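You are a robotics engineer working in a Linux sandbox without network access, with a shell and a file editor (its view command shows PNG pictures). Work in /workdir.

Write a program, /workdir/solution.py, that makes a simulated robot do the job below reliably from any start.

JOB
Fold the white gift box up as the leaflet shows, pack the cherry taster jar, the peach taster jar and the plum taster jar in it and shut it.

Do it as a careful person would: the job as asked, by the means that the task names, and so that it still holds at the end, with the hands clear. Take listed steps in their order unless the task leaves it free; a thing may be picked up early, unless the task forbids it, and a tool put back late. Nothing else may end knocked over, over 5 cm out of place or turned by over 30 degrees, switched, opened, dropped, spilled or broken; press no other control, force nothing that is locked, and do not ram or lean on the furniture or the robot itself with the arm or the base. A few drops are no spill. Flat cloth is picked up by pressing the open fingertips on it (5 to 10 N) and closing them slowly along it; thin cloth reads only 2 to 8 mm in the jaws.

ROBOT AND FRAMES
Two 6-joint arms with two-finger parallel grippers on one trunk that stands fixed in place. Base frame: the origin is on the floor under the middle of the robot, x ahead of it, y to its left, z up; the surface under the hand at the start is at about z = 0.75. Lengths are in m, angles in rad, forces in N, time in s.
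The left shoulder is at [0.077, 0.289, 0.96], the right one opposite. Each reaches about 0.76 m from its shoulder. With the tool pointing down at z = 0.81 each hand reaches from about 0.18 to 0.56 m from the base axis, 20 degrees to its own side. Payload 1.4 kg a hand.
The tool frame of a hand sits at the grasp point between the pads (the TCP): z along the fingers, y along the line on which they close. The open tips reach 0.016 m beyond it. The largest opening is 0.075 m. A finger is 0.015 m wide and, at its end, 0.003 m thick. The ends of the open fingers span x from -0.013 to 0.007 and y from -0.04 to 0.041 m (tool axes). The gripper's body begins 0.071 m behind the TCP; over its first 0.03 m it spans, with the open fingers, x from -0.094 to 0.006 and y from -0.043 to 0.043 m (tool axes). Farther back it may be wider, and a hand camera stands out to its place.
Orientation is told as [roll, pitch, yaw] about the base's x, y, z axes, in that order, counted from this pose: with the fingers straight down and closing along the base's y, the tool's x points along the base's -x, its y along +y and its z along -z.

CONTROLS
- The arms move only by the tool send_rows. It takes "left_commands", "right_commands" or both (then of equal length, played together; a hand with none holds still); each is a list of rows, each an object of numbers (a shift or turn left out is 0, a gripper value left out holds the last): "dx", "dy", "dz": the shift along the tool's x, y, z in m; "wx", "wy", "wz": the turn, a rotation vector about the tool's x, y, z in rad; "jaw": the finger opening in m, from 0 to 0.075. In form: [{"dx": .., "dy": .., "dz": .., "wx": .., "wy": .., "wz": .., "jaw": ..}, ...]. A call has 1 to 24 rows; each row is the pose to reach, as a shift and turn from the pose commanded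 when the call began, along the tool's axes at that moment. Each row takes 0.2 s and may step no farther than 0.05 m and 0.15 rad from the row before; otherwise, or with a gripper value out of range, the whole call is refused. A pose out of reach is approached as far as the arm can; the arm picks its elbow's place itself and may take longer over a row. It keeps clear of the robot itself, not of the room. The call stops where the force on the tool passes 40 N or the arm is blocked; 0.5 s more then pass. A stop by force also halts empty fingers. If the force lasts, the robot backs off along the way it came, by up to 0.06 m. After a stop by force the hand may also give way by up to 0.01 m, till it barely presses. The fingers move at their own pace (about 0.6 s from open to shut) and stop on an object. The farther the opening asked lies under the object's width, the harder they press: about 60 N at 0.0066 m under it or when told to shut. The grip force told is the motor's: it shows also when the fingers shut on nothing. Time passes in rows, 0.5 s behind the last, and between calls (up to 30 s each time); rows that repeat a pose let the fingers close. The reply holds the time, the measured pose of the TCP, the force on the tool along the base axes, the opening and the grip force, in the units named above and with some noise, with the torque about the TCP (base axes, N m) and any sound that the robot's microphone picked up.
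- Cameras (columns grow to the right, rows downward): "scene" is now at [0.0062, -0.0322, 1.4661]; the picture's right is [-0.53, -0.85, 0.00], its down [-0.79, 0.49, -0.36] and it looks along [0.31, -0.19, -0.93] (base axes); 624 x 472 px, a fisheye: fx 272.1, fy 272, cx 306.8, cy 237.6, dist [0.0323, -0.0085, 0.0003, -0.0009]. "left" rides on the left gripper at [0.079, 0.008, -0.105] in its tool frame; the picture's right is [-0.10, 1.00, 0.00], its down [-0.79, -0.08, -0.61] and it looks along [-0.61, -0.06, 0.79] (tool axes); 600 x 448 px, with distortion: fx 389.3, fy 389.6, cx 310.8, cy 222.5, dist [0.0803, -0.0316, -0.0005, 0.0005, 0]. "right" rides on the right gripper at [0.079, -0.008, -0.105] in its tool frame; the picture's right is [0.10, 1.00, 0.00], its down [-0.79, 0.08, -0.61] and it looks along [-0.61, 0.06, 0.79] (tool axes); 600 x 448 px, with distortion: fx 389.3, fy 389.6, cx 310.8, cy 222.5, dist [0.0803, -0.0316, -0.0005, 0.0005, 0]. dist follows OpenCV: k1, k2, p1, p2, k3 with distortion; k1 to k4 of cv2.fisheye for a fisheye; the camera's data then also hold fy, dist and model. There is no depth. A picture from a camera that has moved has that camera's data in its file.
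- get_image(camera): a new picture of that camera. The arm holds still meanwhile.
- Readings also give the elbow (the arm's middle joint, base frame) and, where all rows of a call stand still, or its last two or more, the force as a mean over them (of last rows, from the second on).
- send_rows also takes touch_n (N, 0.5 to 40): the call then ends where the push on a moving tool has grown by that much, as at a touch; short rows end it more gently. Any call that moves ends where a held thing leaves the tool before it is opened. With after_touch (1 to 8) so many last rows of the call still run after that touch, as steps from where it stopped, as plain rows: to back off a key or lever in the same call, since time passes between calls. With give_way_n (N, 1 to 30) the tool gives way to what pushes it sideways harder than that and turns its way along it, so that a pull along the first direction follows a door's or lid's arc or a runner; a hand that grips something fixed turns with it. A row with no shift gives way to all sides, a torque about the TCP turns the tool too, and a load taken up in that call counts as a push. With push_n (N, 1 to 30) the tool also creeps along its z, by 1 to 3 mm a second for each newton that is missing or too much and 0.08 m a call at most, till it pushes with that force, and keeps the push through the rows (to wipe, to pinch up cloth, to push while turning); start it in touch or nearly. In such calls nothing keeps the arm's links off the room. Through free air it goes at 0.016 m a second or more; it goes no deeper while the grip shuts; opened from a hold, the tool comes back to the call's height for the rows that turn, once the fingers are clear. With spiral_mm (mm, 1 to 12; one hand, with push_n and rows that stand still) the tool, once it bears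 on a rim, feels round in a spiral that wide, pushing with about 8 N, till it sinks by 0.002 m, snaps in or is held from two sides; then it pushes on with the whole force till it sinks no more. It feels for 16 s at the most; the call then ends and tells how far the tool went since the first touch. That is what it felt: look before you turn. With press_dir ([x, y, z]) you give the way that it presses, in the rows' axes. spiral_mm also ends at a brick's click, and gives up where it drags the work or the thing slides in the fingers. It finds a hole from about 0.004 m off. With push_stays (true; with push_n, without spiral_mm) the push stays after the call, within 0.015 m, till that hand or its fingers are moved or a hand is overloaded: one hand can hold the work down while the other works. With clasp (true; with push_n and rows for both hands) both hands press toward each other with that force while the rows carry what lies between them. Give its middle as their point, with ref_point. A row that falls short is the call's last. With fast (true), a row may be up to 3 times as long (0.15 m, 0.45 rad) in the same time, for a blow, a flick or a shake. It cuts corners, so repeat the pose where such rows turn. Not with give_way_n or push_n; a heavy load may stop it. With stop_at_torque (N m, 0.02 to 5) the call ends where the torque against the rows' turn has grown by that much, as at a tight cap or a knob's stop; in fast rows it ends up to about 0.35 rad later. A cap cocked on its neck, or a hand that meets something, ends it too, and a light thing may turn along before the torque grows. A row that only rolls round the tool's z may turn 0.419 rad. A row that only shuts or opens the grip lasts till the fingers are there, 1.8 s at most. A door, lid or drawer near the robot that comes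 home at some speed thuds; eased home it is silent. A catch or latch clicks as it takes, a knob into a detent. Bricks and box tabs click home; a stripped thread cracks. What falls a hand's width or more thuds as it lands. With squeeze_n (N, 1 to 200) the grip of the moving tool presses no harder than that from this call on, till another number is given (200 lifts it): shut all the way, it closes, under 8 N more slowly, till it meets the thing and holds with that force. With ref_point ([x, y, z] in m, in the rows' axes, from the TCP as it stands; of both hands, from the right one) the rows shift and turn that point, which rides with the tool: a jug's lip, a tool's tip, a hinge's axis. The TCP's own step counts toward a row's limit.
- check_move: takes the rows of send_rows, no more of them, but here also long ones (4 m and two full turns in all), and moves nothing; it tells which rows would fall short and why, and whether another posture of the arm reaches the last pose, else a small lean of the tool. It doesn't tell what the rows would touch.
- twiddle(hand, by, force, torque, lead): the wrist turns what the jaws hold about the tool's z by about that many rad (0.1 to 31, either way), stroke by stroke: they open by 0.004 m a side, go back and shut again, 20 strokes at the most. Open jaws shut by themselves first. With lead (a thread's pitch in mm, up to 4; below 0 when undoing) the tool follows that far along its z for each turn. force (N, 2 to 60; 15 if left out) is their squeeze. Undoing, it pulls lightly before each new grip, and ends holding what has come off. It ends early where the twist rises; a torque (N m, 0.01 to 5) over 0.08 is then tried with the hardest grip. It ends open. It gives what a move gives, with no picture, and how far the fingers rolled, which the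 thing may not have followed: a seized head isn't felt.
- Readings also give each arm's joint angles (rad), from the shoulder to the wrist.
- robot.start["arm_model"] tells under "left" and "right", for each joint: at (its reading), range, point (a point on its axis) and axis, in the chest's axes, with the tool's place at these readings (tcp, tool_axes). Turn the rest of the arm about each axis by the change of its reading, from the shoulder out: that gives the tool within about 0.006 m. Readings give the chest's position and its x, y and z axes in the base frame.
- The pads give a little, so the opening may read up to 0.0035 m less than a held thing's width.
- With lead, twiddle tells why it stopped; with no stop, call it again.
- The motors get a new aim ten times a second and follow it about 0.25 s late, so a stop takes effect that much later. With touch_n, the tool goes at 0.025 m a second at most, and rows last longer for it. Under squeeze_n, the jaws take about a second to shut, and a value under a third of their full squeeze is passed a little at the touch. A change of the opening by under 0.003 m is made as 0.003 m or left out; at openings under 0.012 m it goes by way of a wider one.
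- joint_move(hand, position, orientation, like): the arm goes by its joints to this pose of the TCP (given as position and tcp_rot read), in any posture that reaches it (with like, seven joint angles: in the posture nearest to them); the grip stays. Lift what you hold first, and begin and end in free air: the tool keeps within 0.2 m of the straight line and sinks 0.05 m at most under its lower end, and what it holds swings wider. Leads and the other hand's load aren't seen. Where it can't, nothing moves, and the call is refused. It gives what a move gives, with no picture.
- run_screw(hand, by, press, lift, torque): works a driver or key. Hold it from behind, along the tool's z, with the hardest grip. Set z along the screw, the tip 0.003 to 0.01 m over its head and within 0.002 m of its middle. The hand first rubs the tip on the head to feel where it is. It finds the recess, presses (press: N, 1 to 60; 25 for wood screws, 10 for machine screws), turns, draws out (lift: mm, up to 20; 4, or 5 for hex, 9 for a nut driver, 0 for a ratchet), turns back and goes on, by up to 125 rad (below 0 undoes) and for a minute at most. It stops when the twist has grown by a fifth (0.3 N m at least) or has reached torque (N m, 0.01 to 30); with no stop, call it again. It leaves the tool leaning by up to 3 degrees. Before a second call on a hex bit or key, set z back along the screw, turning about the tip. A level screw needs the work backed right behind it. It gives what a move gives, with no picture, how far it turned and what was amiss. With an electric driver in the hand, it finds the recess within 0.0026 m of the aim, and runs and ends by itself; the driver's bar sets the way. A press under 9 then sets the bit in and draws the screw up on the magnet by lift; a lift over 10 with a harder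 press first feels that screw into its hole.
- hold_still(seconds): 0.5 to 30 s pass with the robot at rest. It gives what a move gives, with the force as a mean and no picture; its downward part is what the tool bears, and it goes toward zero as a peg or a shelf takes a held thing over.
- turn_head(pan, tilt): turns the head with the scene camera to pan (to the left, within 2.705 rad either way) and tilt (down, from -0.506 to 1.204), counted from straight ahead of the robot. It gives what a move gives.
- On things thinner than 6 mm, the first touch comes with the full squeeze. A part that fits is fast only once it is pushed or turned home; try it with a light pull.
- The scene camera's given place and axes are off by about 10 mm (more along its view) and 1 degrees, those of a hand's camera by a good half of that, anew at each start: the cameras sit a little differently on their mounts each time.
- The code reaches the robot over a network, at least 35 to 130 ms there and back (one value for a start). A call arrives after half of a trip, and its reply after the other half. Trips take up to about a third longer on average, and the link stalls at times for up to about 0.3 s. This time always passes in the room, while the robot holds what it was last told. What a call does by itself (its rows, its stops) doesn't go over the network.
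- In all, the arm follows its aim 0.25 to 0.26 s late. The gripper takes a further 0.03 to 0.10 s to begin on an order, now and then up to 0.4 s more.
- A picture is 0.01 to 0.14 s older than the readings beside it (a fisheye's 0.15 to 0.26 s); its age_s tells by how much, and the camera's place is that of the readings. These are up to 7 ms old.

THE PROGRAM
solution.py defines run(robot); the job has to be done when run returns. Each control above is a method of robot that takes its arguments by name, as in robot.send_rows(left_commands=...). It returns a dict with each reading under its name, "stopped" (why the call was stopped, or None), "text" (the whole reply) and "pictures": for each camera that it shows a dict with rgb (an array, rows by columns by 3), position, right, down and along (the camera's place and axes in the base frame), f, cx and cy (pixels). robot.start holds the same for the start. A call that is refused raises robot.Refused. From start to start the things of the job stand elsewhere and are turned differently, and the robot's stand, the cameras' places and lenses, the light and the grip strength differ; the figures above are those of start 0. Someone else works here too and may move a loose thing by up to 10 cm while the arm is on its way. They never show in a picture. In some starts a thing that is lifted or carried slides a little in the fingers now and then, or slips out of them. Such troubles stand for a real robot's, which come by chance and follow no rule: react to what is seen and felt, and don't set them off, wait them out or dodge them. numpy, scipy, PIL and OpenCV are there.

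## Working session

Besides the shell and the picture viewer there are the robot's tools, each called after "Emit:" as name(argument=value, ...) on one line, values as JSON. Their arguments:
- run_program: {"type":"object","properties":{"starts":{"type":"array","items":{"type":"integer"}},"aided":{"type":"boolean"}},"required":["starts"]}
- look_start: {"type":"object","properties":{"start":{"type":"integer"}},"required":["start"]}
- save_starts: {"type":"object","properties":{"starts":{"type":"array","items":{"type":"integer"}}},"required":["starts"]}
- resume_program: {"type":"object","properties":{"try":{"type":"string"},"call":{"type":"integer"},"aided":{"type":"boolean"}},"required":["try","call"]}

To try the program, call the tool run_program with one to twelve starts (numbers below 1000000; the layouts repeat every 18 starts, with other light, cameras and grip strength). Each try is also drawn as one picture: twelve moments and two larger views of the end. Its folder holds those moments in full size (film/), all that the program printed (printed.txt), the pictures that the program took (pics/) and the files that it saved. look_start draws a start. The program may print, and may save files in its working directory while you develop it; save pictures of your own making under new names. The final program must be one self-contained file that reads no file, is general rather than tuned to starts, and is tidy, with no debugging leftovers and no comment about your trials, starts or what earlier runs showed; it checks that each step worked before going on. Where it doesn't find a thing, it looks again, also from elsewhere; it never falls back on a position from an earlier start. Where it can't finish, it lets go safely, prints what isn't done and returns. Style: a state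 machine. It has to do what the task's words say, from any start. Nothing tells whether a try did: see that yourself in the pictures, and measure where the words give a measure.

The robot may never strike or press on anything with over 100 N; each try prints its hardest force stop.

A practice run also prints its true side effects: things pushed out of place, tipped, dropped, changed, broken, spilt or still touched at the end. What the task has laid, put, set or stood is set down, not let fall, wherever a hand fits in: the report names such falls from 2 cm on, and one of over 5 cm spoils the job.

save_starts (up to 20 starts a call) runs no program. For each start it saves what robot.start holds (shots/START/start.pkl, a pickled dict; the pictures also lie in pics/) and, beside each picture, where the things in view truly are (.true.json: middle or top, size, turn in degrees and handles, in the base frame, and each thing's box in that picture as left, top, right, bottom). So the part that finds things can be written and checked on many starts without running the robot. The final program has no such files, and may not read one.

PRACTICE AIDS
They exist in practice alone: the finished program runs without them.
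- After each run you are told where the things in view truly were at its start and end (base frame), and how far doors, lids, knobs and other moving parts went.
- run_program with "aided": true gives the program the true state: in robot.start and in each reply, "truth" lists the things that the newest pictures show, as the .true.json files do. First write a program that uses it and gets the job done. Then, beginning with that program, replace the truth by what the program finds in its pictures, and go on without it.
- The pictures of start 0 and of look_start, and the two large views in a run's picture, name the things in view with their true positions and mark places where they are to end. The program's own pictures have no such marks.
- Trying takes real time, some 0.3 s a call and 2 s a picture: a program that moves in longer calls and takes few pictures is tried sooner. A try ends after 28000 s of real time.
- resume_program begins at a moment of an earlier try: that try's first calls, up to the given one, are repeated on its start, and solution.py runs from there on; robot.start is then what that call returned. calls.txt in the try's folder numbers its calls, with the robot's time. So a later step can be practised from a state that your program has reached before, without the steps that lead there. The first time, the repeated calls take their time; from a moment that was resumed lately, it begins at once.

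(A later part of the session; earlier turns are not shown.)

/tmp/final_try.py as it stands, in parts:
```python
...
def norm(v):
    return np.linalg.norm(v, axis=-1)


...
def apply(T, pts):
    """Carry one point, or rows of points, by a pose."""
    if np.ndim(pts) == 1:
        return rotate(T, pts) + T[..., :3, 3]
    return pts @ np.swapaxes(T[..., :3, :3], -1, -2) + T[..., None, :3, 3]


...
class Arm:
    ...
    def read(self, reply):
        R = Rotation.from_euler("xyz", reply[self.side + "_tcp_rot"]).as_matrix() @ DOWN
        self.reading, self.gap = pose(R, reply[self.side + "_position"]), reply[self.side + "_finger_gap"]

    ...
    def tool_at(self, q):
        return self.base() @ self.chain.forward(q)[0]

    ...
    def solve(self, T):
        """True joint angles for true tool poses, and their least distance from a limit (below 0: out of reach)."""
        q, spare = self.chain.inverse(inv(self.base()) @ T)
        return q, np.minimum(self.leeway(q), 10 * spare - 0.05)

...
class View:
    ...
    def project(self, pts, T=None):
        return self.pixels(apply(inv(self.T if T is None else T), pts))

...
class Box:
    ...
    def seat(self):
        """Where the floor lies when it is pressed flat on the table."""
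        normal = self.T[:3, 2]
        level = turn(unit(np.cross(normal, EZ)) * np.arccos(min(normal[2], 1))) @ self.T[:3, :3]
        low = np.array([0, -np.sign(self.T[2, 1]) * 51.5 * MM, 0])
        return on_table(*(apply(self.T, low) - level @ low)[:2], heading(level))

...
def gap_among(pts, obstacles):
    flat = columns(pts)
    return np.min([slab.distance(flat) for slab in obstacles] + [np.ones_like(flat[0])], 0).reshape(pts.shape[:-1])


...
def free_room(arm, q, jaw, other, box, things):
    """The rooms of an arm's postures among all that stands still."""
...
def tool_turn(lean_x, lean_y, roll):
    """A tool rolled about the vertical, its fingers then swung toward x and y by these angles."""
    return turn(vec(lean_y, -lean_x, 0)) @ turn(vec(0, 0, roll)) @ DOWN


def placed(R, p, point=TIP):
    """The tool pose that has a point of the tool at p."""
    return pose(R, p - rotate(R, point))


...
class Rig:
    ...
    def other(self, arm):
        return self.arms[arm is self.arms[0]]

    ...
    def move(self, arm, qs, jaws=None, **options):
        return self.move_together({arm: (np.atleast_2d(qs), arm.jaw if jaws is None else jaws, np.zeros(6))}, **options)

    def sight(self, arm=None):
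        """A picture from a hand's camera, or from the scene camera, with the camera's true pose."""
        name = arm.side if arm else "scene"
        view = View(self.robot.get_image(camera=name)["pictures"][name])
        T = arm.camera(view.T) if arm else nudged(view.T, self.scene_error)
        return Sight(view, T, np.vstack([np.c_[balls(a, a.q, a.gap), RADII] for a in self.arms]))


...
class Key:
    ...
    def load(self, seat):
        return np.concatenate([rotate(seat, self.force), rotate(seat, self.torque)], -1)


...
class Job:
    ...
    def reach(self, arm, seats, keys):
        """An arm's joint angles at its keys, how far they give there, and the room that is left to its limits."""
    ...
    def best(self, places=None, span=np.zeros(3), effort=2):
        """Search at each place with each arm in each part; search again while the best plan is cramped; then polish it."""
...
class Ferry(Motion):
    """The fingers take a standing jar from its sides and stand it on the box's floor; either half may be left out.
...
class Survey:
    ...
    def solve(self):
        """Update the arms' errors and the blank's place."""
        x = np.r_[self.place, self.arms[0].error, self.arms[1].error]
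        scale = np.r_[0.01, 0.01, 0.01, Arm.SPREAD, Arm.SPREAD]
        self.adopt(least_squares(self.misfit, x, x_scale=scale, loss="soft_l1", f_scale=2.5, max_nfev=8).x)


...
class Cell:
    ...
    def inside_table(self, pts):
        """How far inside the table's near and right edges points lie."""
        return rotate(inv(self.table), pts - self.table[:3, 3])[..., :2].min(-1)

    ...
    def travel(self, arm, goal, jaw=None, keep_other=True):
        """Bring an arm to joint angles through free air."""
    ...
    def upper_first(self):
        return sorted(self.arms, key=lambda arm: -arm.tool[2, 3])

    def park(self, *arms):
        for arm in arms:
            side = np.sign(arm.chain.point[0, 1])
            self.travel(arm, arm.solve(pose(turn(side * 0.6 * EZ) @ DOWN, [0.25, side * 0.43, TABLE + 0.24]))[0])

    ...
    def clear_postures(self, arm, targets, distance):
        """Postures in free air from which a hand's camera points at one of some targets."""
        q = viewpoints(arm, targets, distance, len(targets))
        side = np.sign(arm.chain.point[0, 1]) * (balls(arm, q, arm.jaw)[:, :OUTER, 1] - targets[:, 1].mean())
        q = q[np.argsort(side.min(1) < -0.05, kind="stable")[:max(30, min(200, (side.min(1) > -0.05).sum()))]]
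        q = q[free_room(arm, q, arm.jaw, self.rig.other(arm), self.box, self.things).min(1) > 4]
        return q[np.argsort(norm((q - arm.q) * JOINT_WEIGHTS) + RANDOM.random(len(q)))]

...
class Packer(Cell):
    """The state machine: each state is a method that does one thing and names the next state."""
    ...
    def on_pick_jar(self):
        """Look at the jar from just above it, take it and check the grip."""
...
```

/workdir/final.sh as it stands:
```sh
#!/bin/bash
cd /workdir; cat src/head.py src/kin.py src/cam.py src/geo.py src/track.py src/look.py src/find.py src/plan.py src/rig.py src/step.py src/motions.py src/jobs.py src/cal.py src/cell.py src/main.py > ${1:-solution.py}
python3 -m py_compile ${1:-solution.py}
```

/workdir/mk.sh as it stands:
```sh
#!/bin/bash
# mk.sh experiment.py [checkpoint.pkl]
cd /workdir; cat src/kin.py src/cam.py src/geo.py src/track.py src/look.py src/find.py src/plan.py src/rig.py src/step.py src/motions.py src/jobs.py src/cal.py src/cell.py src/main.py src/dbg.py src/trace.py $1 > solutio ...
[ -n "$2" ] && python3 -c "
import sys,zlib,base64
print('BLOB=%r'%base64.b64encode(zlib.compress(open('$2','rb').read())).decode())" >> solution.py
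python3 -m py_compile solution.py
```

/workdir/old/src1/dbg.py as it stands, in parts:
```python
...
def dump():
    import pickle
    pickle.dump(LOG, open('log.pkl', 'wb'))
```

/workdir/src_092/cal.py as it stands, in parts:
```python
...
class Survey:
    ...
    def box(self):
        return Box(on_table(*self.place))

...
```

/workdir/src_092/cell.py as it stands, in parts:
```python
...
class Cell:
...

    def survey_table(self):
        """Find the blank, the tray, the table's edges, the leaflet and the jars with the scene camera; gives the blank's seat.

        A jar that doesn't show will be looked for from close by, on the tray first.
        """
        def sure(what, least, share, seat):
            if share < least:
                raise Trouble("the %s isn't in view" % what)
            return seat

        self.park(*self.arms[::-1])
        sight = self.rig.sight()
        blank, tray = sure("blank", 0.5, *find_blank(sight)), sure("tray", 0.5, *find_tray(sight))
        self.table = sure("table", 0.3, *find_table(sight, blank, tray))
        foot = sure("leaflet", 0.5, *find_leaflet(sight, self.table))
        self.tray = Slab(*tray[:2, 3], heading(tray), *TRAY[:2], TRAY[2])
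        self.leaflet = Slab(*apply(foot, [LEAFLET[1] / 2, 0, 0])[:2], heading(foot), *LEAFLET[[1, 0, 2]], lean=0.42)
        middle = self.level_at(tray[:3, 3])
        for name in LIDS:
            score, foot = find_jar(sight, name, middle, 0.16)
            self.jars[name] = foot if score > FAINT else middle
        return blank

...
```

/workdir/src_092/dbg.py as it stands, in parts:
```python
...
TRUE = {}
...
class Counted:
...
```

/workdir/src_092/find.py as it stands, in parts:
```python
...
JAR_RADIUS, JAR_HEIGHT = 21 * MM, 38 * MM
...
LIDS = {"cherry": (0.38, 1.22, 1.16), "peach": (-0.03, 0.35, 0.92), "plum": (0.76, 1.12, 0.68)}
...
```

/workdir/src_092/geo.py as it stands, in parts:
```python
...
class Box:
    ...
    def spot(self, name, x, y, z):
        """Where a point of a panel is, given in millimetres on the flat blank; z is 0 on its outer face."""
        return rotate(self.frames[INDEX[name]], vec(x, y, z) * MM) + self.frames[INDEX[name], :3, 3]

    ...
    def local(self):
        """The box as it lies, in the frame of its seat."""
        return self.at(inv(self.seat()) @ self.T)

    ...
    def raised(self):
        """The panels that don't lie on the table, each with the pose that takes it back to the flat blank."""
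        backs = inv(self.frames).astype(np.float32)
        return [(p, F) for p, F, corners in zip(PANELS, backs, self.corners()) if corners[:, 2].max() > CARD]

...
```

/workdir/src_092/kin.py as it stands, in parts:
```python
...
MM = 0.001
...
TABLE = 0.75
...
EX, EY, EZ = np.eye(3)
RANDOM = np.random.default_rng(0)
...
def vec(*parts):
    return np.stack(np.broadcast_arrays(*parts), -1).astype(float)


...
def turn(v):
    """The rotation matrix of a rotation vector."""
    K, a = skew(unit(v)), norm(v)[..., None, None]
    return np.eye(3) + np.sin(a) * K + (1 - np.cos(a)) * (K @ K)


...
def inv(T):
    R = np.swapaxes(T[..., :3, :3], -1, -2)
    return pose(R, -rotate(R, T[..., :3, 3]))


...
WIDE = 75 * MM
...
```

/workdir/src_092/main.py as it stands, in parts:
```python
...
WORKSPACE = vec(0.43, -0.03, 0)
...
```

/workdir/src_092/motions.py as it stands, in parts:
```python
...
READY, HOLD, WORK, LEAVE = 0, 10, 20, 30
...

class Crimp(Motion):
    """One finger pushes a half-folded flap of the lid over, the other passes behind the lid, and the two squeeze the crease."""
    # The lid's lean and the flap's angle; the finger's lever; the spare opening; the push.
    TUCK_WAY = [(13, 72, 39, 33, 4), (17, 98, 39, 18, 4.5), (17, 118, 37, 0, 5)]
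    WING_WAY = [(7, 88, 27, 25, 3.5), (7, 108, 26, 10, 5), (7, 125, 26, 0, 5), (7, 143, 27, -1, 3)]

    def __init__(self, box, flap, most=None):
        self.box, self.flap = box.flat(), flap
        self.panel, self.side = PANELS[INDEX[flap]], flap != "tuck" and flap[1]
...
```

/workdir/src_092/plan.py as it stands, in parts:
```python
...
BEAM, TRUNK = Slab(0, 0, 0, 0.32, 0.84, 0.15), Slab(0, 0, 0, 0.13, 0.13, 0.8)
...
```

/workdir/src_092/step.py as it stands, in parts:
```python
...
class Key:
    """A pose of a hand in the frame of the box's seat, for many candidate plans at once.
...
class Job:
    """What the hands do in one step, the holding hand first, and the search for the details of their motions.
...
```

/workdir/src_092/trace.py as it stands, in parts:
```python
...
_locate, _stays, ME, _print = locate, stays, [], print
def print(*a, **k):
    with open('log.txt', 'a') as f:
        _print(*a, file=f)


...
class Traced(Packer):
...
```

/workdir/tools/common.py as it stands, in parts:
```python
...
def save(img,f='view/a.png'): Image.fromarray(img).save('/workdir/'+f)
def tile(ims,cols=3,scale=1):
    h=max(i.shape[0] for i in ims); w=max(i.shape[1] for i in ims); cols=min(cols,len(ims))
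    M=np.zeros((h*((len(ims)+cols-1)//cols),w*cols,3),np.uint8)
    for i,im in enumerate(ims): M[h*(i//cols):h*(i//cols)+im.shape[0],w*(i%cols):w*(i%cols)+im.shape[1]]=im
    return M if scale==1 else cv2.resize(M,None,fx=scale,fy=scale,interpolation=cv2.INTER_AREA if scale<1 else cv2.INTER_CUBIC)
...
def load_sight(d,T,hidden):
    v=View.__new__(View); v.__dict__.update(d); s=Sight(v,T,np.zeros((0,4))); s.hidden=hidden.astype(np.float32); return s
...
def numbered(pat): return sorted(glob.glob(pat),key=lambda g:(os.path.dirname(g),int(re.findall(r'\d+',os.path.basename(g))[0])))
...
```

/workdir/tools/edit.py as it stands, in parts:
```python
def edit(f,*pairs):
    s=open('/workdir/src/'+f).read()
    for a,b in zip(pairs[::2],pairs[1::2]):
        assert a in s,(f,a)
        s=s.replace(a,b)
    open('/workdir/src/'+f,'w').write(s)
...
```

```bash
cd /workdir; cat > exp/e52.py <<'E'
def jar_truth():
    return {k: t for k in LIDS for n, t in TRUE.items() if isinstance(n, str) and k in n and 'centre' in t}


def keep_sight(c, s, tag):
    d = dict(view=dict(s.view.__dict__, rgb=cv2.imencode('.jpg', s.view.rgb, [1, 98])[1]), T=s.T, hidden=zlib.compress((s.hidden > 0).tobytes()),
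             true=jar_truth(), tag=tag, box=(c.box.T, c.box.angles), true_box=TRUE.get('box'), tray=c.tray.seat)
    pickle.dump(d, open('jar%d.pkl' % c.rig.robot.n, 'wb'))


def run(robot):
    c = Traced(Counted(robot))
    c.STOP = lambda c: c.calibrated
    Packer.run(c)
    rng = np.random.default_rng(int(abs(c.box.T[0, 3]) * 1e6))
    for name in LIDS:
        try:
            c.wanted = name
            c.choice = Job(c, Ferry(c.box, c.jars[name], None)).best()
            c.on_pick_jar()
            arm = [a for a in c.arms if a.laden][0]
            mid = c.tray.seat[:3, 3]
            P = mid + rng.uniform([-0.1, -0.1, 0.07], [0.1, 0.14, 0.13], (3000, 3))
            P = P[(c.inside_table(P) > 0.1) & (gap_among(P * [1, 1, 0] + [0, 0, TABLE], c.waiting_jars + [c.leaflet]) > 0.06)]
            az = rng.uniform(-np.pi, np.pi, len(P))
            q, lee = arm.solve(placed(tool_turn(0.85 * np.cos(az), 0.85 * np.sin(az), rng.uniform(-3, 3, len(P))), P))
            q = q[lee > 0.15][:200]
            q = q[free_room(arm, q, arm.gap, c.rig.other(arm), c.box, c.things).min(1) > 2]
            c.travel(arm, q[0], keep_other=False)
            arm.laden = False
            c.rig.move(arm, arm.q, WIDE, rest=8)
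            c.park(*c.upper_first())
            s = c.rig.sight(); keep_sight(c, s, 'scene')
            t = jar_truth()[name]
            c.jars[name] = vec(*t['centre'][:2], TABLE)
            _print(name, t['centre'], t['yaw'], t['tilt'])
        except Exception:
            _print(traceback.format_exc()[-300:])
    c.wanted = None
    for name in list(LIDS) * 2:
        place = c.jars[name]
        arm = c.arms[int(place[1] < 0.1)]
        q = c.clear_postures(arm, place + 0.02 * RANDOM.normal(size=(4000, 3)), (0.25, 0.33))
        if len(q):
            c.travel(arm, min(q, key=lambda q: (arm.tool_at(q) @ arm.mount)[2, 2] + 0.15 * rng.random()), keep_other=False)
            keep_sight(c, c.rig.sight(arm), arm.side)
E
./mk.sh exp/e52.py
```

```text
(no output)
```

Emit:
run_program(starts=[145,147,148,150,157,159], aided=true)

```text
start 145: the program ran to its end; ended at 213 s after 97 calls; force stops 0; side effects: jb cherry was dropped, not set down; jb plum was dropped, not set down; cherry taster jar was let fall 5 cm into its place; plum taster jar was let fall 9 cm into its place; picture: runs/093_start145/film.png
truly, at the start (base frame, m): white gift box middle [0.388, 0.21, 0.751], turned -102.0 degrees; cherry taster jar middle [0.422, -0.252, 0.773], turned 51.0 degrees; white gift box inside top [0.391, 0.209, 0.753], turned -102.0 degrees; peach taster jar middle [0.359, -0.202, 0.773], turned 51.0 degrees; plum taster jar middle [0.297, -0.152, 0.773], turned 51.0 degrees; white gift box front wall middle [0.308, 0.226, 0.751], turned to 0.0 degrees (shut 90.0, open 0.0); white gift box right front ear middle [0.286, 0.116, 0.751], turned to -0.0 degrees (shut 90.0, open 0.0); white gift box right outer wall middle [0.363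, 0.088, 0.751], turned to -0.0 degrees (shut 90.0, open 0.0); taster jar tray middle [0.359, -0.202, 0.755], turned 51.0 degrees; white gift box right inner wall middle [0.349, 0.023, 0.751], turned to -0.0 degrees (shut 90.0, open 0.0); white gift box back wall middle [0.468, 0.193, 0.751], turned to -0.0 degrees (shut 90.0, open 0.0); white gift box right wall top middle [0.356, 0.055, 0.751], turned to -0.0 degrees (shut 90.0, open 0.0); white gift box right back ear middle [0.444, 0.083, 0.751], turned to 0.0 degrees (shut 90.0, open 0.0); white gift box left front ear middle [0.331, 0.336, 0.751], turned to -0.0 degrees (shut 90.0, open 0.0); white gift box left outer wall middle [0.413, 0.331, 0.751], turned to -0.0 degrees (shut 90.0, open 0.0); white gift box left back ear middle [0.489, 0.304, 0.751], turned to 0.0 degrees (shut 90.0, open 0.0)
truly, at the end (base frame, m): white gift box middle [0.388, 0.21, 0.751], turned -102.0 degrees; cherry taster jar middle [0.432, -0.265, 0.773], turned 111.0 degrees; white gift box inside top [0.391, 0.209, 0.753], turned -102.0 degrees; peach taster jar middle [0.332, -0.189, 0.773], turned 52.0 degrees; plum taster jar middle [0.328, -0.069, 0.769], turned -52.0 degrees; taster jar tray middle [0.359, -0.203, 0.755], turned 52.0 degrees; white gift box right inner wall middle [0.349, 0.023, 0.751], turned to -0.0 degrees (shut 90.0, open 0.0); white gift box right wall top middle [0.356, 0.055, 0.751], turned to -0.0 degrees (shut 90.0, open 0.0); white gift box right outer wall middle [0.363, 0.088, 0.751], turned to -0.0 degrees (shut 90.0, open 0.0); white gift box left front ear middle [0.331, 0.336, 0.751], turned to -0.0 degrees (shut 90.0, open 0.0); white gift box right back ear middle [0.444, 0.083, 0.751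], turned to 0.0 degrees (shut 90.0, open 0.0); white gift box right front ear middle [0.286, 0.116, 0.751], turned to -0.0 degrees (shut 90.0, open 0.0); white gift box left inner wall middle [0.426, 0.397, 0.751], turned to -0.0 degrees (shut 90.0, open 0.0); white gift box left wall top middle [0.419, 0.364, 0.751], turned to -0.0 degrees (shut 90.0, open 0.0); white gift box left outer wall middle [0.413, 0.331, 0.751], turned to -0.0 degrees (shut 90.0, open 0.0); white gift box front wall middle [0.308, 0.226, 0.751], turned to 0.0 degrees (shut 90.0, open 0.0)
truly, parts that move: white gift box front wall turns from 90 (shut) to 0 (open) degrees: 0 at the start, 0 to 0 on the way, 0 at the end; white gift box right front ear turns from 90 (shut) to 0 (open) degrees: -0 at the start, -0 to -0 on the way, -0 at the end; white gift box right outer wall turns from 90 (shut) to 0 (open) degrees: -0 at the start, -0 to -0 on the way, -0 at the end; white gift box right inner wall turns from 90 (shut) to 0 (open) degrees: -0 at the start, -0 to -0 on the way, -0 at the end; white gift box back wall turns from 90 (shut) to 0 (open) degrees: -0 at the start, -0 to -0 on the way, -0 at the end; white gift box right wall top turns from 90 (shut) to 0 (open) degrees: -0 at the start, -0 to -0 on the way, -0 at the end; white gift box right back ear turns from 90 (shut) to 0 (open) degrees: 0 at the start, 0 to 0 on the way, 0 at the end; white gift box left front ear turns from 90 (shut) to 0 (open) degrees: -0 at the start, -0 to -0 on the way, -0 at the end
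cherry [0.432, -0.266, 0.773] 109.0 0
Traceback (most recent call last):
  File "solution.py", line 2939, in run
    arm = [a for a in c.arms if a.laden][0]
          ~~~~~~~~~~~~~~~~~~~~~~~~~~~~~~^^^
IndexError: list index out of range

plum [0.328, -0.069, 0.769] -52.0 0

start 147: the program ran to its end; ended at 220 s after 99 calls; force stops 0; side effects: jb peach was dropped, not set down; jb plum was dropped, not set down; peach taster jar was let fall 9 cm into its place; plum taster jar was let fall 7 cm into its place; picture: runs/093_start147/film.png
truly, at the start (base frame, m): white gift box middle [0.393, 0.142, 0.751], turned -56.0 degrees; cherry taster jar middle [0.543, -0.19, 0.773], turned 86.0 degrees; white gift box inside top [0.396, 0.145, 0.753], turned -56.0 degrees; peach taster jar middle [0.463, -0.185, 0.773], turned 86.0 degrees; plum taster jar middle [0.383, -0.18, 0.773], turned 86.0 degrees; white gift box front wall middle [0.325, 0.097, 0.751], turned to 0.0 degrees (shut 90.0, open 0.0); white gift box left front ear middle [0.263, 0.19, 0.751], turned to -0.0 degrees (shut 90.0, open 0.0); white gift box right front ear middle [0.389, 0.004, 0.751], turned to -0.0 degrees (shut 90.0, open 0.0); white gift box left outer wall middle [0.324, 0.245, 0.751], turned to -0.0 degrees (shut 90.0, open 0.0); white gift box right outer wall middle [0.462, 0.04, 0.751], turned to -0.0 degrees (shut 90.0, open 0.0); white gift box left wall top middle [0.305, 0.273, 0.751], turned to -0.0 degrees (shut 90.0, open 0.0); white gift box back wall middle [0.461, 0.188, 0.751], turned to -0.0 degrees (shut 90.0, open 0.0); white gift box left back ear middle [0.397, 0.281, 0.751], turned to 0.0 degrees (shut 90.0, open 0.0); white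 gift box left inner wall middle [0.286, 0.3, 0.751], turned to -0.0 degrees (shut 90.0, open 0.0); white gift box right wall top middle [0.481, 0.012, 0.751], turned to -0.0 degrees (shut 90.0, open 0.0); white gift box right back ear middle [0.523, 0.094, 0.751], turned to 0.0 degrees (shut 90.0, open 0.0)
truly, at the end (base frame, m): white gift box middle [0.393, 0.142, 0.751], turned -56.0 degrees; cherry taster jar middle [0.685, -0.557, 0.643], turned 72.0 degrees; white gift box inside top [0.396, 0.145, 0.753], turned -56.0 degrees; peach taster jar middle [0.369, -0.071, 0.769], turned 87.0 degrees; plum taster jar middle [0.496, -0.184, 0.773], turned 121.0 degrees; taster jar tray middle [0.463, -0.182, 0.755], turned 87.0 degrees; white gift box left inner wall middle [0.286, 0.3, 0.751], turned to -0.0 degrees (shut 90.0, open 0.0); white gift box right inner wall middle [0.5, -0.016, 0.751], turned to -0.0 degrees (shut 90.0, open 0.0); white gift box left wall top middle [0.305, 0.273, 0.751], turned to -0.0 degrees (shut 90.0, open 0.0); white gift box right wall top middle [0.481, 0.012, 0.751], turned to -0.0 degrees (shut 90.0, open 0.0); white gift box right front ear middle [0.389, 0.004, 0.751], turned to -0.0 degrees (shut 90.0, open 0.0); white gift box left outer wall middle [0.324, 0.245, 0.751], turned to -0.0 degrees (shut 90.0, open 0.0); white gift box left back ear middle [0.397, 0.281, 0.751], turned to 0.0 degrees (shut 90.0, open 0.0); white gift box right outer wall middle [0.462, 0.04, 0.751], turned to -0.0 degrees (shut 90.0, open 0.0); white gift box left lid wing middle [0.469, 0.32, 0.751], turned to 0.0 degrees (shut 90.0, open 0.0); white gift box left front ear middle [0.263, 0.19, 0.751], turned to -0.0 degrees (shut 90.0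, open 0.0)
truly, parts that move: white gift box front wall turns from 90 (shut) to 0 (open) degrees: 0 at the start, 0 to 0 on the way, 0 at the end; white gift box left front ear turns from 90 (shut) to 0 (open) degrees: -0 at the start, -0 to -0 on the way, -0 at the end; white gift box right front ear turns from 90 (shut) to 0 (open) degrees: -0 at the start, -0 to -0 on the way, -0 at the end; white gift box left outer wall turns from 90 (shut) to 0 (open) degrees: -0 at the start, -0 to -0 on the way, -0 at the end; white gift box right outer wall turns from 90 (shut) to 0 (open) degrees: -0 at the start, -0 to -0 on the way, -0 at the end; white gift box left wall top turns from 90 (shut) to 0 (open) degrees: -0 at the start, -0 to -0 on the way, -0 at the end; white gift box back wall turns from 90 (shut) to 0 (open) degrees: -0 at the start, -0 to -0 on the way, -0 at the end; white gift box left back ear turns from 90 (shut) to 0 (open) degrees: 0 at the start, 0 to 0 on the way, 0 at the end
cherry [0.685, -0.557, 0.643] 72.0 90
peach [0.369, -0.071, 0.769] 87.0 0
plum [0.496, -0.184, 0.773] 121.0 0

start 148: the program ran to its end; ended at 217 s after 97 calls; force stops 0; side effects: jb cherry was dropped, not set down; jb peach was dropped, not set down; jb plum was dropped, not set down; cherry taster jar was let fall 9 cm into its place; peach taster jar was let fall 11 cm into its place; plum taster jar was let fall 7 cm into its place; picture: runs/093_start148/film.png
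truly, at the start (base frame, m): white gift box middle [0.408, 0.2, 0.751], turned -83.0 degrees; cherry taster jar middle [0.442, -0.189, 0.773], turned 154.0 degrees; white gift box inside top [0.412, 0.201, 0.753], turned -83.0 degrees; peach taster jar middle [0.408, -0.261, 0.773], turned 154.0 degrees; plum taster jar middle [0.373, -0.333, 0.773], turned 154.0 degrees; white gift box front wall middle [0.327, 0.19, 0.751], turned to 0.0 degrees (shut 90.0, open 0.0); white gift box right front ear middle [0.342, 0.079, 0.751], turned to -0.0 degrees (shut 90.0, open 0.0); white gift box right outer wall middle [0.423, 0.077, 0.751], turned to -0.0 degrees (shut 90.0, open 0.0); white gift box right wall top middle [0.427, 0.044, 0.751], turned to -0.0 degrees (shut 90.0, open 0.0); white gift box left front ear middle [0.314, 0.302, 0.751], turned to -0.0 degrees (shut 90.0, open 0.0); white gift box right inner wall middle [0.431, 0.011, 0.751], turned to -0.0 degrees (shut 90.0, open 0.0); white gift box back wall middle [0.49, 0.21, 0.751], turned to -0.0 degrees (shut 90.0, open 0.0); white gift box right back ear middle [0.502, 0.099, 0.751], turned to 0.0 degrees (shut 90.0, open 0.0); white gift box left outer wall middle [0.393, 0.323, 0.751], turned to -0.0 degrees (shut 90.0, open 0.0); white gift box left wall top middle [0.389, 0.357, 0.751], turned to -0.0 degrees (shut 90.0, open 0.0); white gift box left back ear middle [0.474, 0.322, 0.751], turned to 0.0 degrees (shut 90.0, open 0.0)
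truly, at the end (base frame, m): white gift box middle [0.408, 0.2, 0.751], turned -83.0 degrees; cherry taster jar middle [0.447, -0.167, 0.775], turned 32.0 degrees; white gift box inside top [0.412, 0.201, 0.753], turned -83.0 degrees; peach taster jar middle [0.51, -0.449, 0.769], turned 100.0 degrees; plum taster jar middle [0.507, -0.398, 0.771], turned -117.0 degrees; taster jar tray middle [0.407, -0.26, 0.755], turned 154.0 degrees; white gift box left inner wall middle [0.385, 0.39, 0.751], turned to -0.0 degrees (shut 90.0, open 0.0); white gift box left front ear middle [0.314, 0.302, 0.751], turned to -0.0 degrees (shut 90.0, open 0.0); white gift box left wall top middle [0.389, 0.357, 0.751], turned to -0.0 degrees (shut 90.0, open 0.0); white gift box left outer wall middle [0.393, 0.323, 0.751], turned to -0.0 degrees (shut 90.0, open 0.0); white gift box left back ear middle [0.474, 0.322, 0.751], turned to 0.0 degrees (shut 90.0, open 0.0); white gift box front wall middle [0.327, 0.19, 0.751], turned to 0.0 degrees (shut 90.0, open 0.0); spray bottle trigger middle [0.85, -0.549, 0.847], turned to -0.0 degrees (shut 0.0, open 20.0); white gift box left lid wing middle [0.557, 0.324, 0.751], turned to 0.0 degrees (shut 90.0, open 0.0); white gift box back wall middle [0.49, 0.21, 0.751], turned to -0.0 degrees (shut 90.0, open 0.0); plastic pitcher middle [0.75, -0.744, 0.722], turned -100.0 degrees
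truly, parts that move: white gift box front wall turns from 90 (shut) to 0 (open) degrees: 0 at the start, 0 to 0 on the way, 0 at the end; white gift box right front ear turns from 90 (shut) to 0 (open) degrees: -0 at the start, -0 to -0 on the way, -0 at the end; white gift box right outer wall turns from 90 (shut) to 0 (open) degrees: -0 at the start, -0 to -0 on the way, -0 at the end; white gift box right wall top turns from 90 (shut) to 0 (open) degrees: -0 at the start, -0 to -0 on the way, -0 at the end; white gift box left front ear turns from 90 (shut) to 0 (open) degrees: -0 at the start, -0 to -0 on the way, -0 at the end; white gift box right inner wall turns from 90 (shut) to 0 (open) degrees: -0 at the start, -0 to -0 on the way, -0 at the end; white gift box back wall turns from 90 (shut) to 0 (open) degrees: -0 at the start, -0 to -0 on the way, -0 at the end; white gift box right back ear turns from 90 (shut) to 0 (open) degrees: 0 at the start, 0 to 0 on the way, 0 at the end
cherry [0.448, -0.167, 0.775] 32.0 90
peach [0.51, -0.449, 0.769] 100.0 180
plum [0.507, -0.398, 0.771] -117.0 90

start 150: the program ran to its end; ended at 187 s after 90 calls; force stops 0; side effects: jb cherry was dropped, not set down; jb plum was dropped, not set down; cherry taster jar was let fall 5 cm into its place; plum taster jar was let fall 6 cm into its place; picture: runs/093_start150/film.png
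truly, at the start (base frame, m): white gift box middle [0.406, 0.162, 0.751], turned -138.0 degrees; cherry taster jar middle [0.336, -0.274, 0.773], turned -104.0 degrees; white gift box inside top [0.408, 0.159, 0.753], turned -138.0 degrees; peach taster jar middle [0.414, -0.293, 0.773], turned -104.0 degrees; plum taster jar middle [0.491, -0.312, 0.773], turned -104.0 degrees; white gift box right wall top middle [0.288, 0.056, 0.751], turned to -0.0 degrees (shut 90.0, open 0.0); white gift box right inner wall middle [0.264, 0.034, 0.751], turned to -0.0 degrees (shut 90.0, open 0.0); white gift box right outer wall middle [0.314, 0.079, 0.751], turned to -0.0 degrees (shut 90.0, open 0.0); white gift box right front ear middle [0.268, 0.146, 0.751], turned to -0.0 degrees (shut 90.0, open 0.0); white gift box right back ear middle [0.376, 0.027, 0.751], turned to 0.0 degrees (shut 90.0, open 0.0); taster jar tray middle [0.414, -0.293, 0.755], turned -104.0 degrees; white gift box front wall middle [0.351, 0.223, 0.751], turned to 0.0 degrees (shut 90.0, open 0.0); white gift box right lid wing middle [0.437, -0.029, 0.751], turned to 0.0 degrees (shut 90.0, open 0.0); white gift box back wall middle [0.461, 0.101, 0.751], turned to -0.0 degrees (shut 90.0, open 0.0); white gift box lid middle [0.515, 0.041, 0.751], turned to -0.0 degrees (shut 90.0, open 0.0); white gift box left front ear middle [0.435, 0.297, 0.751], turned to -0.0 degrees (shut 90.0, open 0.0)
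truly, at the end (base frame, m): white gift box middle [0.406, 0.162, 0.751], turned -138.0 degrees; cherry taster jar middle [0.357, -0.243, 0.775], turned 50.0 degrees; white gift box inside top [0.408, 0.159, 0.753], turned -138.0 degrees; peach taster jar middle [0.441, -0.306, 0.773], turned -104.0 degrees; plum taster jar middle [0.393, -0.155, 0.769], turned -93.0 degrees; taster jar tray middle [0.414, -0.293, 0.755], turned -104.0 degrees; white gift box right lid wing middle [0.437, -0.029, 0.751], turned to 0.0 degrees (shut 90.0, open 0.0); white gift box right back ear middle [0.376, 0.027, 0.751], turned to 0.0 degrees (shut 90.0, open 0.0); white gift box tuck flap middle [0.566, -0.016, 0.751], turned to -0.0 degrees (shut 90.0, open 0.0); white gift box left front ear middle [0.435, 0.297, 0.751], turned to -0.0 degrees (shut 90.0, open 0.0); white gift box front wall middle [0.351, 0.223, 0.751], turned to 0.0 degrees (shut 90.0, open 0.0); white gift box lid middle [0.515, 0.041, 0.751], turned to -0.0 degrees (shut 90.0, open 0.0); white gift box right inner wall middle [0.264, 0.034, 0.751], turned to -0.0 degrees (shut 90.0, open 0.0); white gift box right wall top middle [0.288, 0.056, 0.751], turned to -0.0 degrees (shut 90.0, open 0.0); white gift box right outer wall middle [0.314, 0.079, 0.751], turned to -0.0 degrees (shut 90.0, open 0.0); white gift box right front ear middle [0.268, 0.146, 0.751], turned to -0.0 degrees (shut 90.0, open 0.0)
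truly, parts that move: white gift box right wall top turns from 90 (shut) to 0 (open) degrees: -0 at the start, -0 to -0 on the way, -0 at the end; white gift box right inner wall turns from 90 (shut) to 0 (open) degrees: -0 at the start, -0 to -0 on the way, -0 at the end; white gift box right outer wall turns from 90 (shut) to 0 (open) degrees: -0 at the start, -0 to -0 on the way, -0 at the end; white gift box right front ear turns from 90 (shut) to 0 (open) degrees: -0 at the start, -0 to -0 on the way, -0 at the end; white gift box right back ear turns from 90 (shut) to 0 (open) degrees: 0 at the start, 0 to 0 on the way, 0 at the end; white gift box front wall turns from 90 (shut) to 0 (open) degrees: 0 at the start, 0 to 0 on the way, 0 at the end; white gift box right lid wing turns from 90 (shut) to 0 (open) degrees: 0 at the start, 0 to 0 on the way, 0 at the end; white gift box back wall turns from 90 (shut) to 0 (open) degrees: -0 at the start, -0 to -0 on the way, -0 at the end
cherry [0.357, -0.243, 0.775] 50.0 90
Traceback (most recent call last):
  File "solution.py", line 2939, in run
    arm = [a for a in c.arms if a.laden][0]
          ~~~~~~~~~~~~~~~~~~~~~~~~~~~~~~^^^
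IndexError: list index out of range

plum [0.393, -0.155, 0.769] -93.0 0

start 157: the program ran to its end; ended at 249 s after 102 calls; force stops 0; side effects: jb peach was dropped, not set down; cherry taster jar was let fall 4 cm into its place; peach taster jar was let fall 7 cm into its place; picture: runs/093_start157/film.png
truly, at the start (base frame, m): white gift box middle [0.332, 0.126, 0.751], turned -67.0 degrees; cherry taster jar middle [0.257, -0.329, 0.773], turned -27.0 degrees; white gift box inside top [0.335, 0.127, 0.753], turned -67.0 degrees; peach taster jar middle [0.293, -0.257, 0.773], turned -27.0 degrees; plum taster jar middle [0.33, -0.186, 0.773], turned -27.0 degrees; taster jar tray middle [0.293, -0.257, 0.755], turned -27.0 degrees; white gift box front wall middle [0.256, 0.094, 0.751], turned to 0.0 degrees (shut 90.0, open 0.0); white gift box right outer wall middle [0.38, 0.012, 0.751], turned to -0.0 degrees (shut 90.0, open 0.0); white gift box right front ear middle [0.301, -0.009, 0.751], turned to -0.0 degrees (shut 90.0, open 0.0); white gift box back wall middle [0.408, 0.158, 0.751], turned to -0.0 degrees (shut 90.0, open 0.0); white gift box right wall top middle [0.393, -0.02, 0.751], turned to -0.0 degrees (shut 90.0, open 0.0); white gift box right back ear middle [0.45, 0.053, 0.751], turned to 0.0 degrees (shut 90.0, open 0.0); white gift box left front ear middle [0.214, 0.198, 0.751], turned to -0.0 degrees (shut 90.0, open 0.0); white gift box left outer wall middle [0.284, 0.24, 0.751], turned to -0.0 degrees (shut 90.0, open 0.0); white gift box right inner wall middle [0.406, -0.05, 0.751], turned to -0.0 degrees (shut 90.0, open 0.0); white gift box left back ear middle [0.363, 0.261, 0.751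], turned to 0.0 degrees (shut 90.0, open 0.0)
truly, at the end (base frame, m): white gift box middle [0.332, 0.126, 0.751], turned -67.0 degrees; cherry taster jar middle [0.374, -0.318, 0.769], turned -155.0 degrees; white gift box inside top [0.335, 0.127, 0.753], turned -67.0 degrees; peach taster jar middle [0.393, -0.13, 0.769], turned -168.0 degrees; plum taster jar middle [0.422, -0.412, 0.771], turned 86.0 degrees; white gift box left inner wall middle [0.258, 0.302, 0.751], turned to -0.0 degrees (shut 90.0, open 0.0); white gift box left wall top middle [0.271, 0.271, 0.751], turned to -0.0 degrees (shut 90.0, open 0.0); white gift box left outer wall middle [0.284, 0.24, 0.751], turned to -0.0 degrees (shut 90.0, open 0.0); white gift box left back ear middle [0.363, 0.261, 0.751], turned to 0.0 degrees (shut 90.0, open 0.0); taster jar tray middle [0.291, -0.257, 0.755], turned -26.0 degrees; white gift box left front ear middle [0.214, 0.198, 0.751], turned to -0.0 degrees (shut 90.0, open 0.0); white gift box left lid wing middle [0.441, 0.285, 0.751], turned to 0.0 degrees (shut 90.0, open 0.0); spray bottle trigger middle [0.7, -0.549, 0.847], turned to -0.0 degrees (shut 0.0, open 20.0); white gift box back wall middle [0.408, 0.158, 0.751], turned to -0.0 degrees (shut 90.0, open 0.0); plastic pitcher middle [0.6, -0.744, 0.722], turned -100.0 degrees; spray bottle middle [0.7, -0.585, 0.757], turned -90.0 degrees
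truly, parts that move: white gift box front wall turns from 90 (shut) to 0 (open) degrees: 0 at the start, 0 to 0 on the way, 0 at the end; white gift box right outer wall turns from 90 (shut) to 0 (open) degrees: -0 at the start, -0 to -0 on the way, -0 at the end; white gift box right front ear turns from 90 (shut) to 0 (open) degrees: -0 at the start, -0 to -0 on the way, -0 at the end; white gift box back wall turns from 90 (shut) to 0 (open) degrees: -0 at the start, -0 to -0 on the way, -0 at the end; white gift box right wall top turns from 90 (shut) to 0 (open) degrees: -0 at the start, -0 to -0 on the way, -0 at the end; white gift box right back ear turns from 90 (shut) to 0 (open) degrees: 0 at the start, 0 to 0 on the way, 0 at the end; white gift box left front ear turns from 90 (shut) to 0 (open) degrees: -0 at the start, -0 to -0 on the way, -0 at the end; white gift box left outer wall turns from 90 (shut) to 0 (open) degrees: -0 at the start, -0 to -0 on the way, -0 at the end
cherry [0.374, -0.318, 0.769] -155.0 0
peach [0.393, -0.13, 0.769] -168.0 0
plum [0.422, -0.412, 0.771] 86.0 90

start 159: the program ran to its end; ended at 228 s after 103 calls; force stops 0; side effects: jb cherry was dropped, not set down; jb peach was dropped, not set down; cherry taster jar was let fall 10 cm into its place; peach taster jar was let fall 9 cm into its place; plum taster jar was let fall 5 cm into its place; picture: runs/093_start159/film.png
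truly, at the start (base frame, m): white gift box middle [0.421, 0.098, 0.751], turned -106.0 degrees; cherry taster jar middle [0.325, -0.253, 0.773], turned -69.0 degrees; white gift box inside top [0.425, 0.097, 0.753], turned -106.0 degrees; peach taster jar middle [0.4, -0.225, 0.773], turned -69.0 degrees; plum taster jar middle [0.475, -0.196, 0.773], turned -69.0 degrees; white gift box front wall middle [0.342, 0.121, 0.751], turned to 0.0 degrees (shut 90.0, open 0.0); white gift box right front ear middle [0.312, 0.013, 0.751], turned to -0.0 degrees (shut 90.0, open 0.0); taster jar tray middle [0.4, -0.225, 0.755], turned -69.0 degrees; white gift box right outer wall middle [0.386, -0.021, 0.751], turned to -0.0 degrees (shut 90.0, open 0.0); white gift box right wall top middle [0.376, -0.053, 0.751], turned to -0.0 degrees (shut 90.0, open 0.0); white gift box left front ear middle [0.375, 0.229, 0.751], turned to -0.0 degrees (shut 90.0, open 0.0); white gift box right inner wall middle [0.367, -0.085, 0.751], turned to -0.0 degrees (shut 90.0, open 0.0); white gift box back wall middle [0.5, 0.075, 0.751], turned to -0.0 degrees (shut 90.0, open 0.0); white gift box right back ear middle [0.466, -0.033, 0.751], turned to 0.0 degrees (shut 90.0, open 0.0); white gift box left outer wall middle [0.456, 0.217, 0.751], turned to -0.0 degrees (shut 90.0, open 0.0); white gift box left wall top middle [0.465, 0.25, 0.751], turned to -0.0 degrees (shut 90.0, open 0.0)
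truly, at the end (base frame, m): white gift box middle [0.421, 0.099, 0.752], turned -106.0 degrees; cherry taster jar middle [0.337, -0.129, 0.769], turned -30.0 degrees; white gift box inside top [0.425, 0.098, 0.753], turned -106.0 degrees; peach taster jar middle [0.432, -0.238, 0.773], turned 151.0 degrees; plum taster jar middle [0.516, -0.296, 0.769], turned -30.0 degrees; taster jar tray middle [0.4, -0.225, 0.755], turned -69.0 degrees; white gift box right lid wing middle [0.548, -0.047, 0.752], turned to 0.0 degrees (shut 90.0, open 0.0); white gift box right inner wall middle [0.368, -0.084, 0.752], turned to -0.0 degrees (shut 90.0, open 0.0); white gift box left front ear middle [0.376, 0.23, 0.752], turned to 0.0 degrees (shut 90.0, open 0.0); white gift box right back ear middle [0.467, -0.032, 0.752], turned to 0.0 degrees (shut 90.0, open 0.0); spray bottle trigger middle [0.8, -0.549, 0.847], turned to -0.0 degrees (shut 0.0, open 20.0); white gift box right wall top middle [0.377, -0.053, 0.752], turned to -0.0 degrees (shut 90.0, open 0.0); white gift box left inner wall middle [0.475, 0.282, 0.752], turned to -0.0 degrees (shut 90.0, open 0.0); white gift box left wall top middle [0.466, 0.251, 0.752], turned to -0.0 degrees (shut 90.0, open 0.0); white gift box right outer wall middle [0.387, -0.02, 0.752], turned to -0.0 degrees (shut 90.0, open 0.0); white gift box left outer wall middle [0.456, 0.218, 0.752], turned to 0.0 degrees (shut 90.0, open 0.0)
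truly, parts that move: white gift box front wall turns from 90 (shut) to 0 (open) degrees: 0 at the start, 0 to 0 on the way, 0 at the end; white gift box right front ear turns from 90 (shut) to 0 (open) degrees: -0 at the start, -0 to -0 on the way, 0 at the end; white gift box right outer wall turns from 90 (shut) to 0 (open) degrees: -0 at the start, -0 to -0 on the way, -0 at the end; white gift box right wall top turns from 90 (shut) to 0 (open) degrees: -0 at the start, -0 to -0 on the way, -0 at the end; white gift box left front ear turns from 90 (shut) to 0 (open) degrees: -0 at the start, -0 to -0 on the way, 0 at the end; white gift box right inner wall turns from 90 (shut) to 0 (open) degrees: -0 at the start, -0 to -0 on the way, -0 at the end; white gift box back wall turns from 90 (shut) to 0 (open) degrees: -0 at the start, -0 to -0 on the way, -0 at the end; white gift box right back ear turns from 90 (shut) to 0 (open) degrees: 0 at the start, 0 to 0 on the way, 0 at the end
cherry [0.337, -0.129, 0.769] -30.0 0
peach [0.432, -0.238, 0.773] 151.0 0
plum [0.516, -0.296, 0.769] -30.0 0
```

```bash
cd /workdir; cat > tools/lying.py <<'E'
exec(open('/workdir/tools/common.py').read())
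def load_jar(f):
    d=pickle.load(open(f,'rb')); v=dict(d['view'],rgb=cv2.imdecode(d['view']['rgb'],1))
    d['sight']=load_sight(v,d['T'],np.frombuffer(zlib.decompress(d['hidden']),bool).reshape(v['rgb'].shape[:2])); d['file']=f
    return d
def cases(pat='/workdir/runs/09[3-9]_start*/jar*.pkl'):
    for f in numbered(pat):
        d=load_jar(f); s=d['sight']
        for name,t in d['true'].items():
            c=np.array(t['centre']); P=apply(inv(s.T),c); px=s.view.project(c,s.T)
            if c[2]>0.76 and P[2]>0 and (px>25).all() and (px<s.view.size-25).all() and s.hidden[int(px[1]),int(px[0])]<0.5:
                yield d,name,t,px,norm(P)
E
cat > /tmp/v.py <<'E'
exec(open('/workdir/tools/lying.py').read())
ims=[]
for d,name,t,px,dist in cases():
    if t['tilt']>10:
        r=int(0.05/dist*d['sight'].view.f[0]); im=cv2.getRectSubPix(d['sight'].view.rgb,(2*r,2*r),tuple(map(float,px)))
        im=cv2.resize(im,(220,220),interpolation=cv2.INTER_CUBIC); cv2.putText(im,'%s %s %s y%d t%d'%(d['file'].split('start')[1][:3],d['tag'][0],name[:3],t['yaw'],t['tilt']),(2,14),0,0.45,(255,255,0),1); ims.append(im)
print(len(ims)); save(tile(ims[:35],7))
E
python3 /tmp/v.py
```

```text
29
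```

View /workdir/view/a.png

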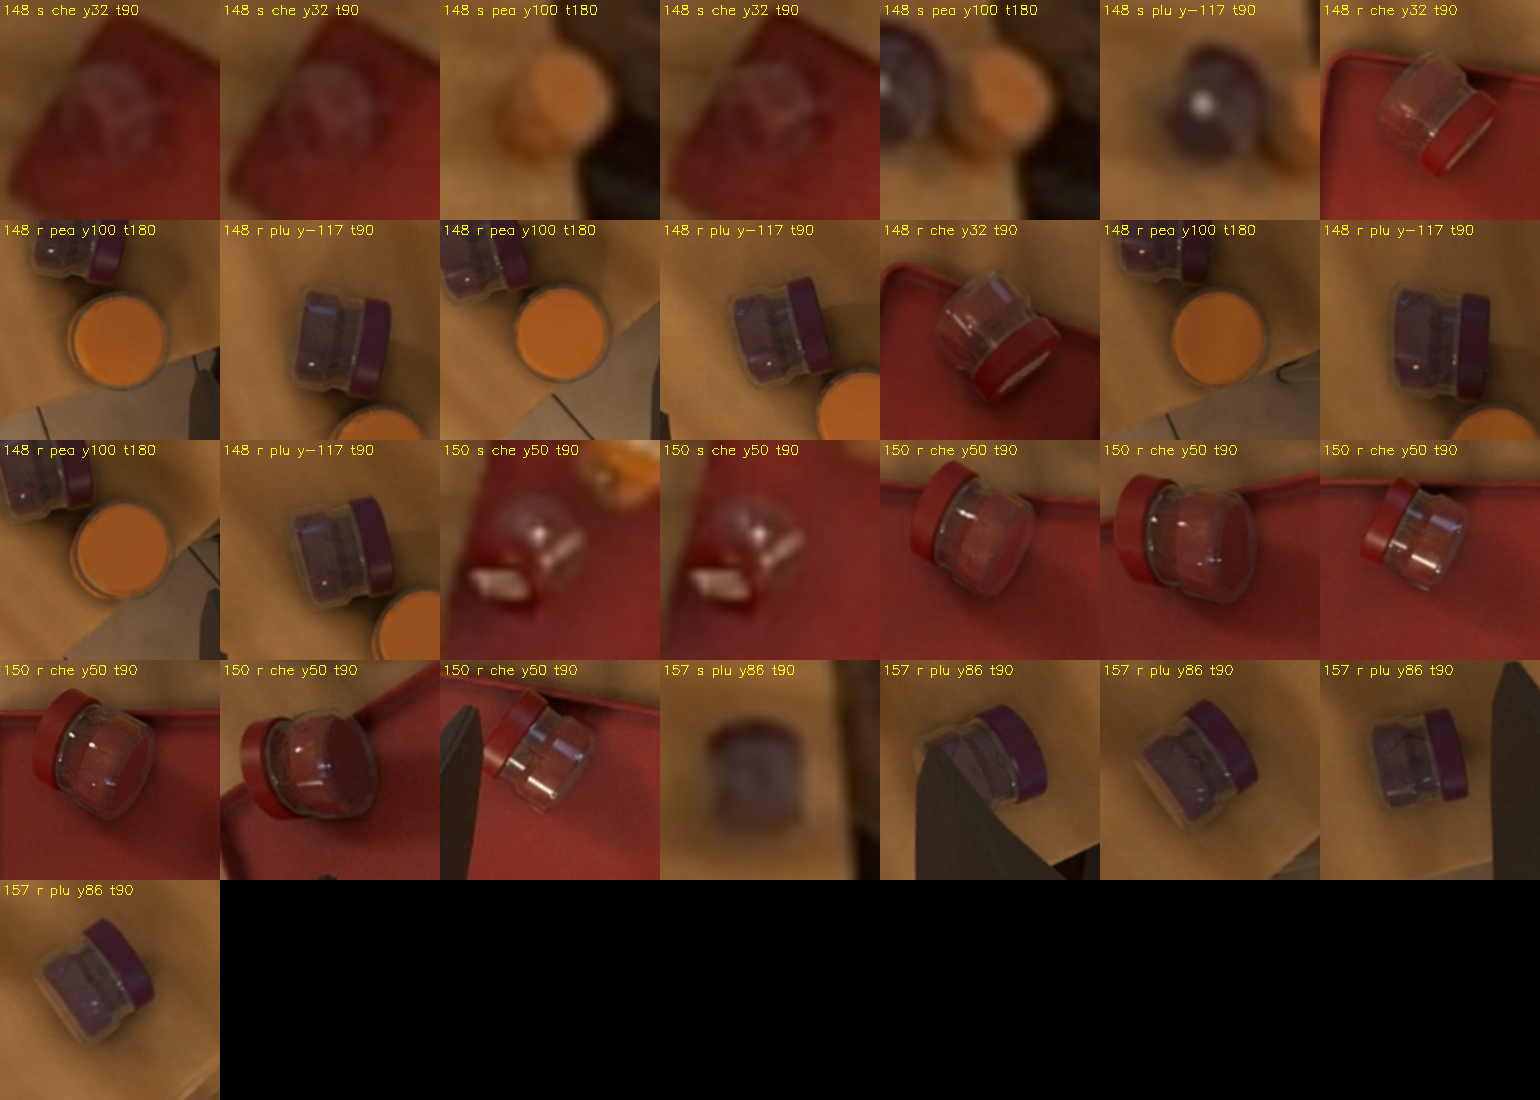

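```bash
cd /workdir; cat > /tmp/ed.py <<'E'
exec(open('/workdir/tools/edit.py').read())
edit('motions.py', '''class Crimp(Motion):''', '''class Upend(Motion):
    """The fingers take a fallen jar across its middle, tip it most of a quarter turn and let it settle on a free spot.

    The hand comes from the side of the lid, which has to point along one of some headings.
    """

    def __init__(self, box, source, headings, target):
        self.box, self.source, self.target = box.local(), source, target
        self.bounds = [headings, (-2.5, 2.5), (0.1, 0.85), (1.05, 1.5), (-1, 1)]

    def keys(self, facing, swing, lean, tip, flip):
        def grasp(share, height=0):
            R = turn(vec(0, 0, facing + share * swing)) @ tool_turn(share * tip - lean, 0, np.pi * (flip < 0))
            middle = JAR_RADIUS * (abs(np.cos(share * tip)) + np.sin(share * tip)) if share in (0, 1) else JAR_RADIUS
            return raised(placed(R, self.source + share * (self.target - self.source), Ferry.PAD), middle + height)

        holding = lambda T, *force, **pace: Key(WORK, T, 0, self.box, *force, gap=2 * JAR_RADIUS, **pace)
        keys = [Key(WORK, grasp(0, 50 * MM), WIDE, self.box), Key(WORK, grasp(0), WIDE, self.box, speed=0.06, rest=1, exact=True),
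                holding(grasp(0), rest=6, squeeze_n=40), *[holding(grasp(share, 45 * MM)) for share in (0, 1 / 3, 2 / 3, 1)],
                holding(grasp(1, 12 * MM), speed=0.06, rest=1, exact=True), holding(grasp(1), -3.5 * EZ, speed=0.025, rest=2),
                Key(WORK, grasp(1), WIDE, self.box, speed=0.03, rest=3), Key(WORK, grasp(1, 50 * MM), WIDE, self.box)]
        for key in keys:
            key.fixed = True
        return keys

    def flaws(self, facing, swing, lean, tip, flip):
        return [8 * (1.5 - tip), 0.5 * swing]


class Crimp(Motion):''')
edit('cell.py', '''    def survey_table(self):''', '''    def free_spot(self, near):
        """A place on the bare table, not far from another, where a jar has room and is within easy reach."""
        spots = vec(*np.mgrid[-12:13, -12:13] * 10 * MM + near[:2, None, None], TABLE).reshape(-1, 3)
        room = np.min([gap_among(spots, self.things + [BEAM]), gap_among(spots, [self.box]), self.inside_table(spots)], 0)
        return spots[(norm(spots - near) + 0.7 * norm(spots - WORKSPACE) - 5 * np.minimum(room, 55 * MM)).argmin()]

    def survey_table(self):''')
E
python3 /tmp/ed.py; grep -n "def distance" -A22 src/geo.py; grep -n "def local" -B3 -A12 src/geo.py; sed -n 1,60p src/kin.py | grep -n "def vec" -A4
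```

```text
125:    def distance(self, pts, touched=(), free=False):
126-        """How far points (3 by n) in the seat's frame are from the table and every raised panel; free ones may touch some."""
127-        nearest = pts[2] - np.float32(CARD / 2) + (free & ("table" in touched))
128-        for p, F in self.raised:
129-            flat = F[:3, :3] @ pts + F[:3, 3:]
130-            gap = np.hypot(np.maximum(p.beyond(flat), 0), flat[2] - CARD / 2)
131-            nearest = np.minimum(nearest, gap + free if p.name in touched else gap)
132-        return nearest - CARD / 2
112-        """The box in the frame of its seat, with one panel lying on the table."""
113-        return self.at(inv(self.frames[INDEX[name]]) @ self.T)
114-
115:    def local(self):
116-        """The box as it lies, in the frame of its seat."""
117-        return self.at(inv(self.seat()) @ self.T)
118-
119-    @cached_property
120-    def raised(self):
121-        """The panels that don't lie on the table, each with the pose that takes it back to the flat blank."""
122-        backs = inv(self.frames).astype(np.float32)
123-        return [(p, F) for p, F, corners in zip(PANELS, backs, self.corners()) if corners[:, 2].max() > CARD]
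124-
125-    def distance(self, pts, touched=(), free=False):
126-        """How far points (3 by n) in the seat's frame are from the table and every raised panel; free ones may touch some."""
127-        nearest = pts[2] - np.float32(CARD / 2) + (free & ("table" in touched))
34:def vec(*parts):
35-    return np.stack(np.broadcast_arrays(*parts), -1).astype(float)
36-
37-
38-def wrap(a):
```

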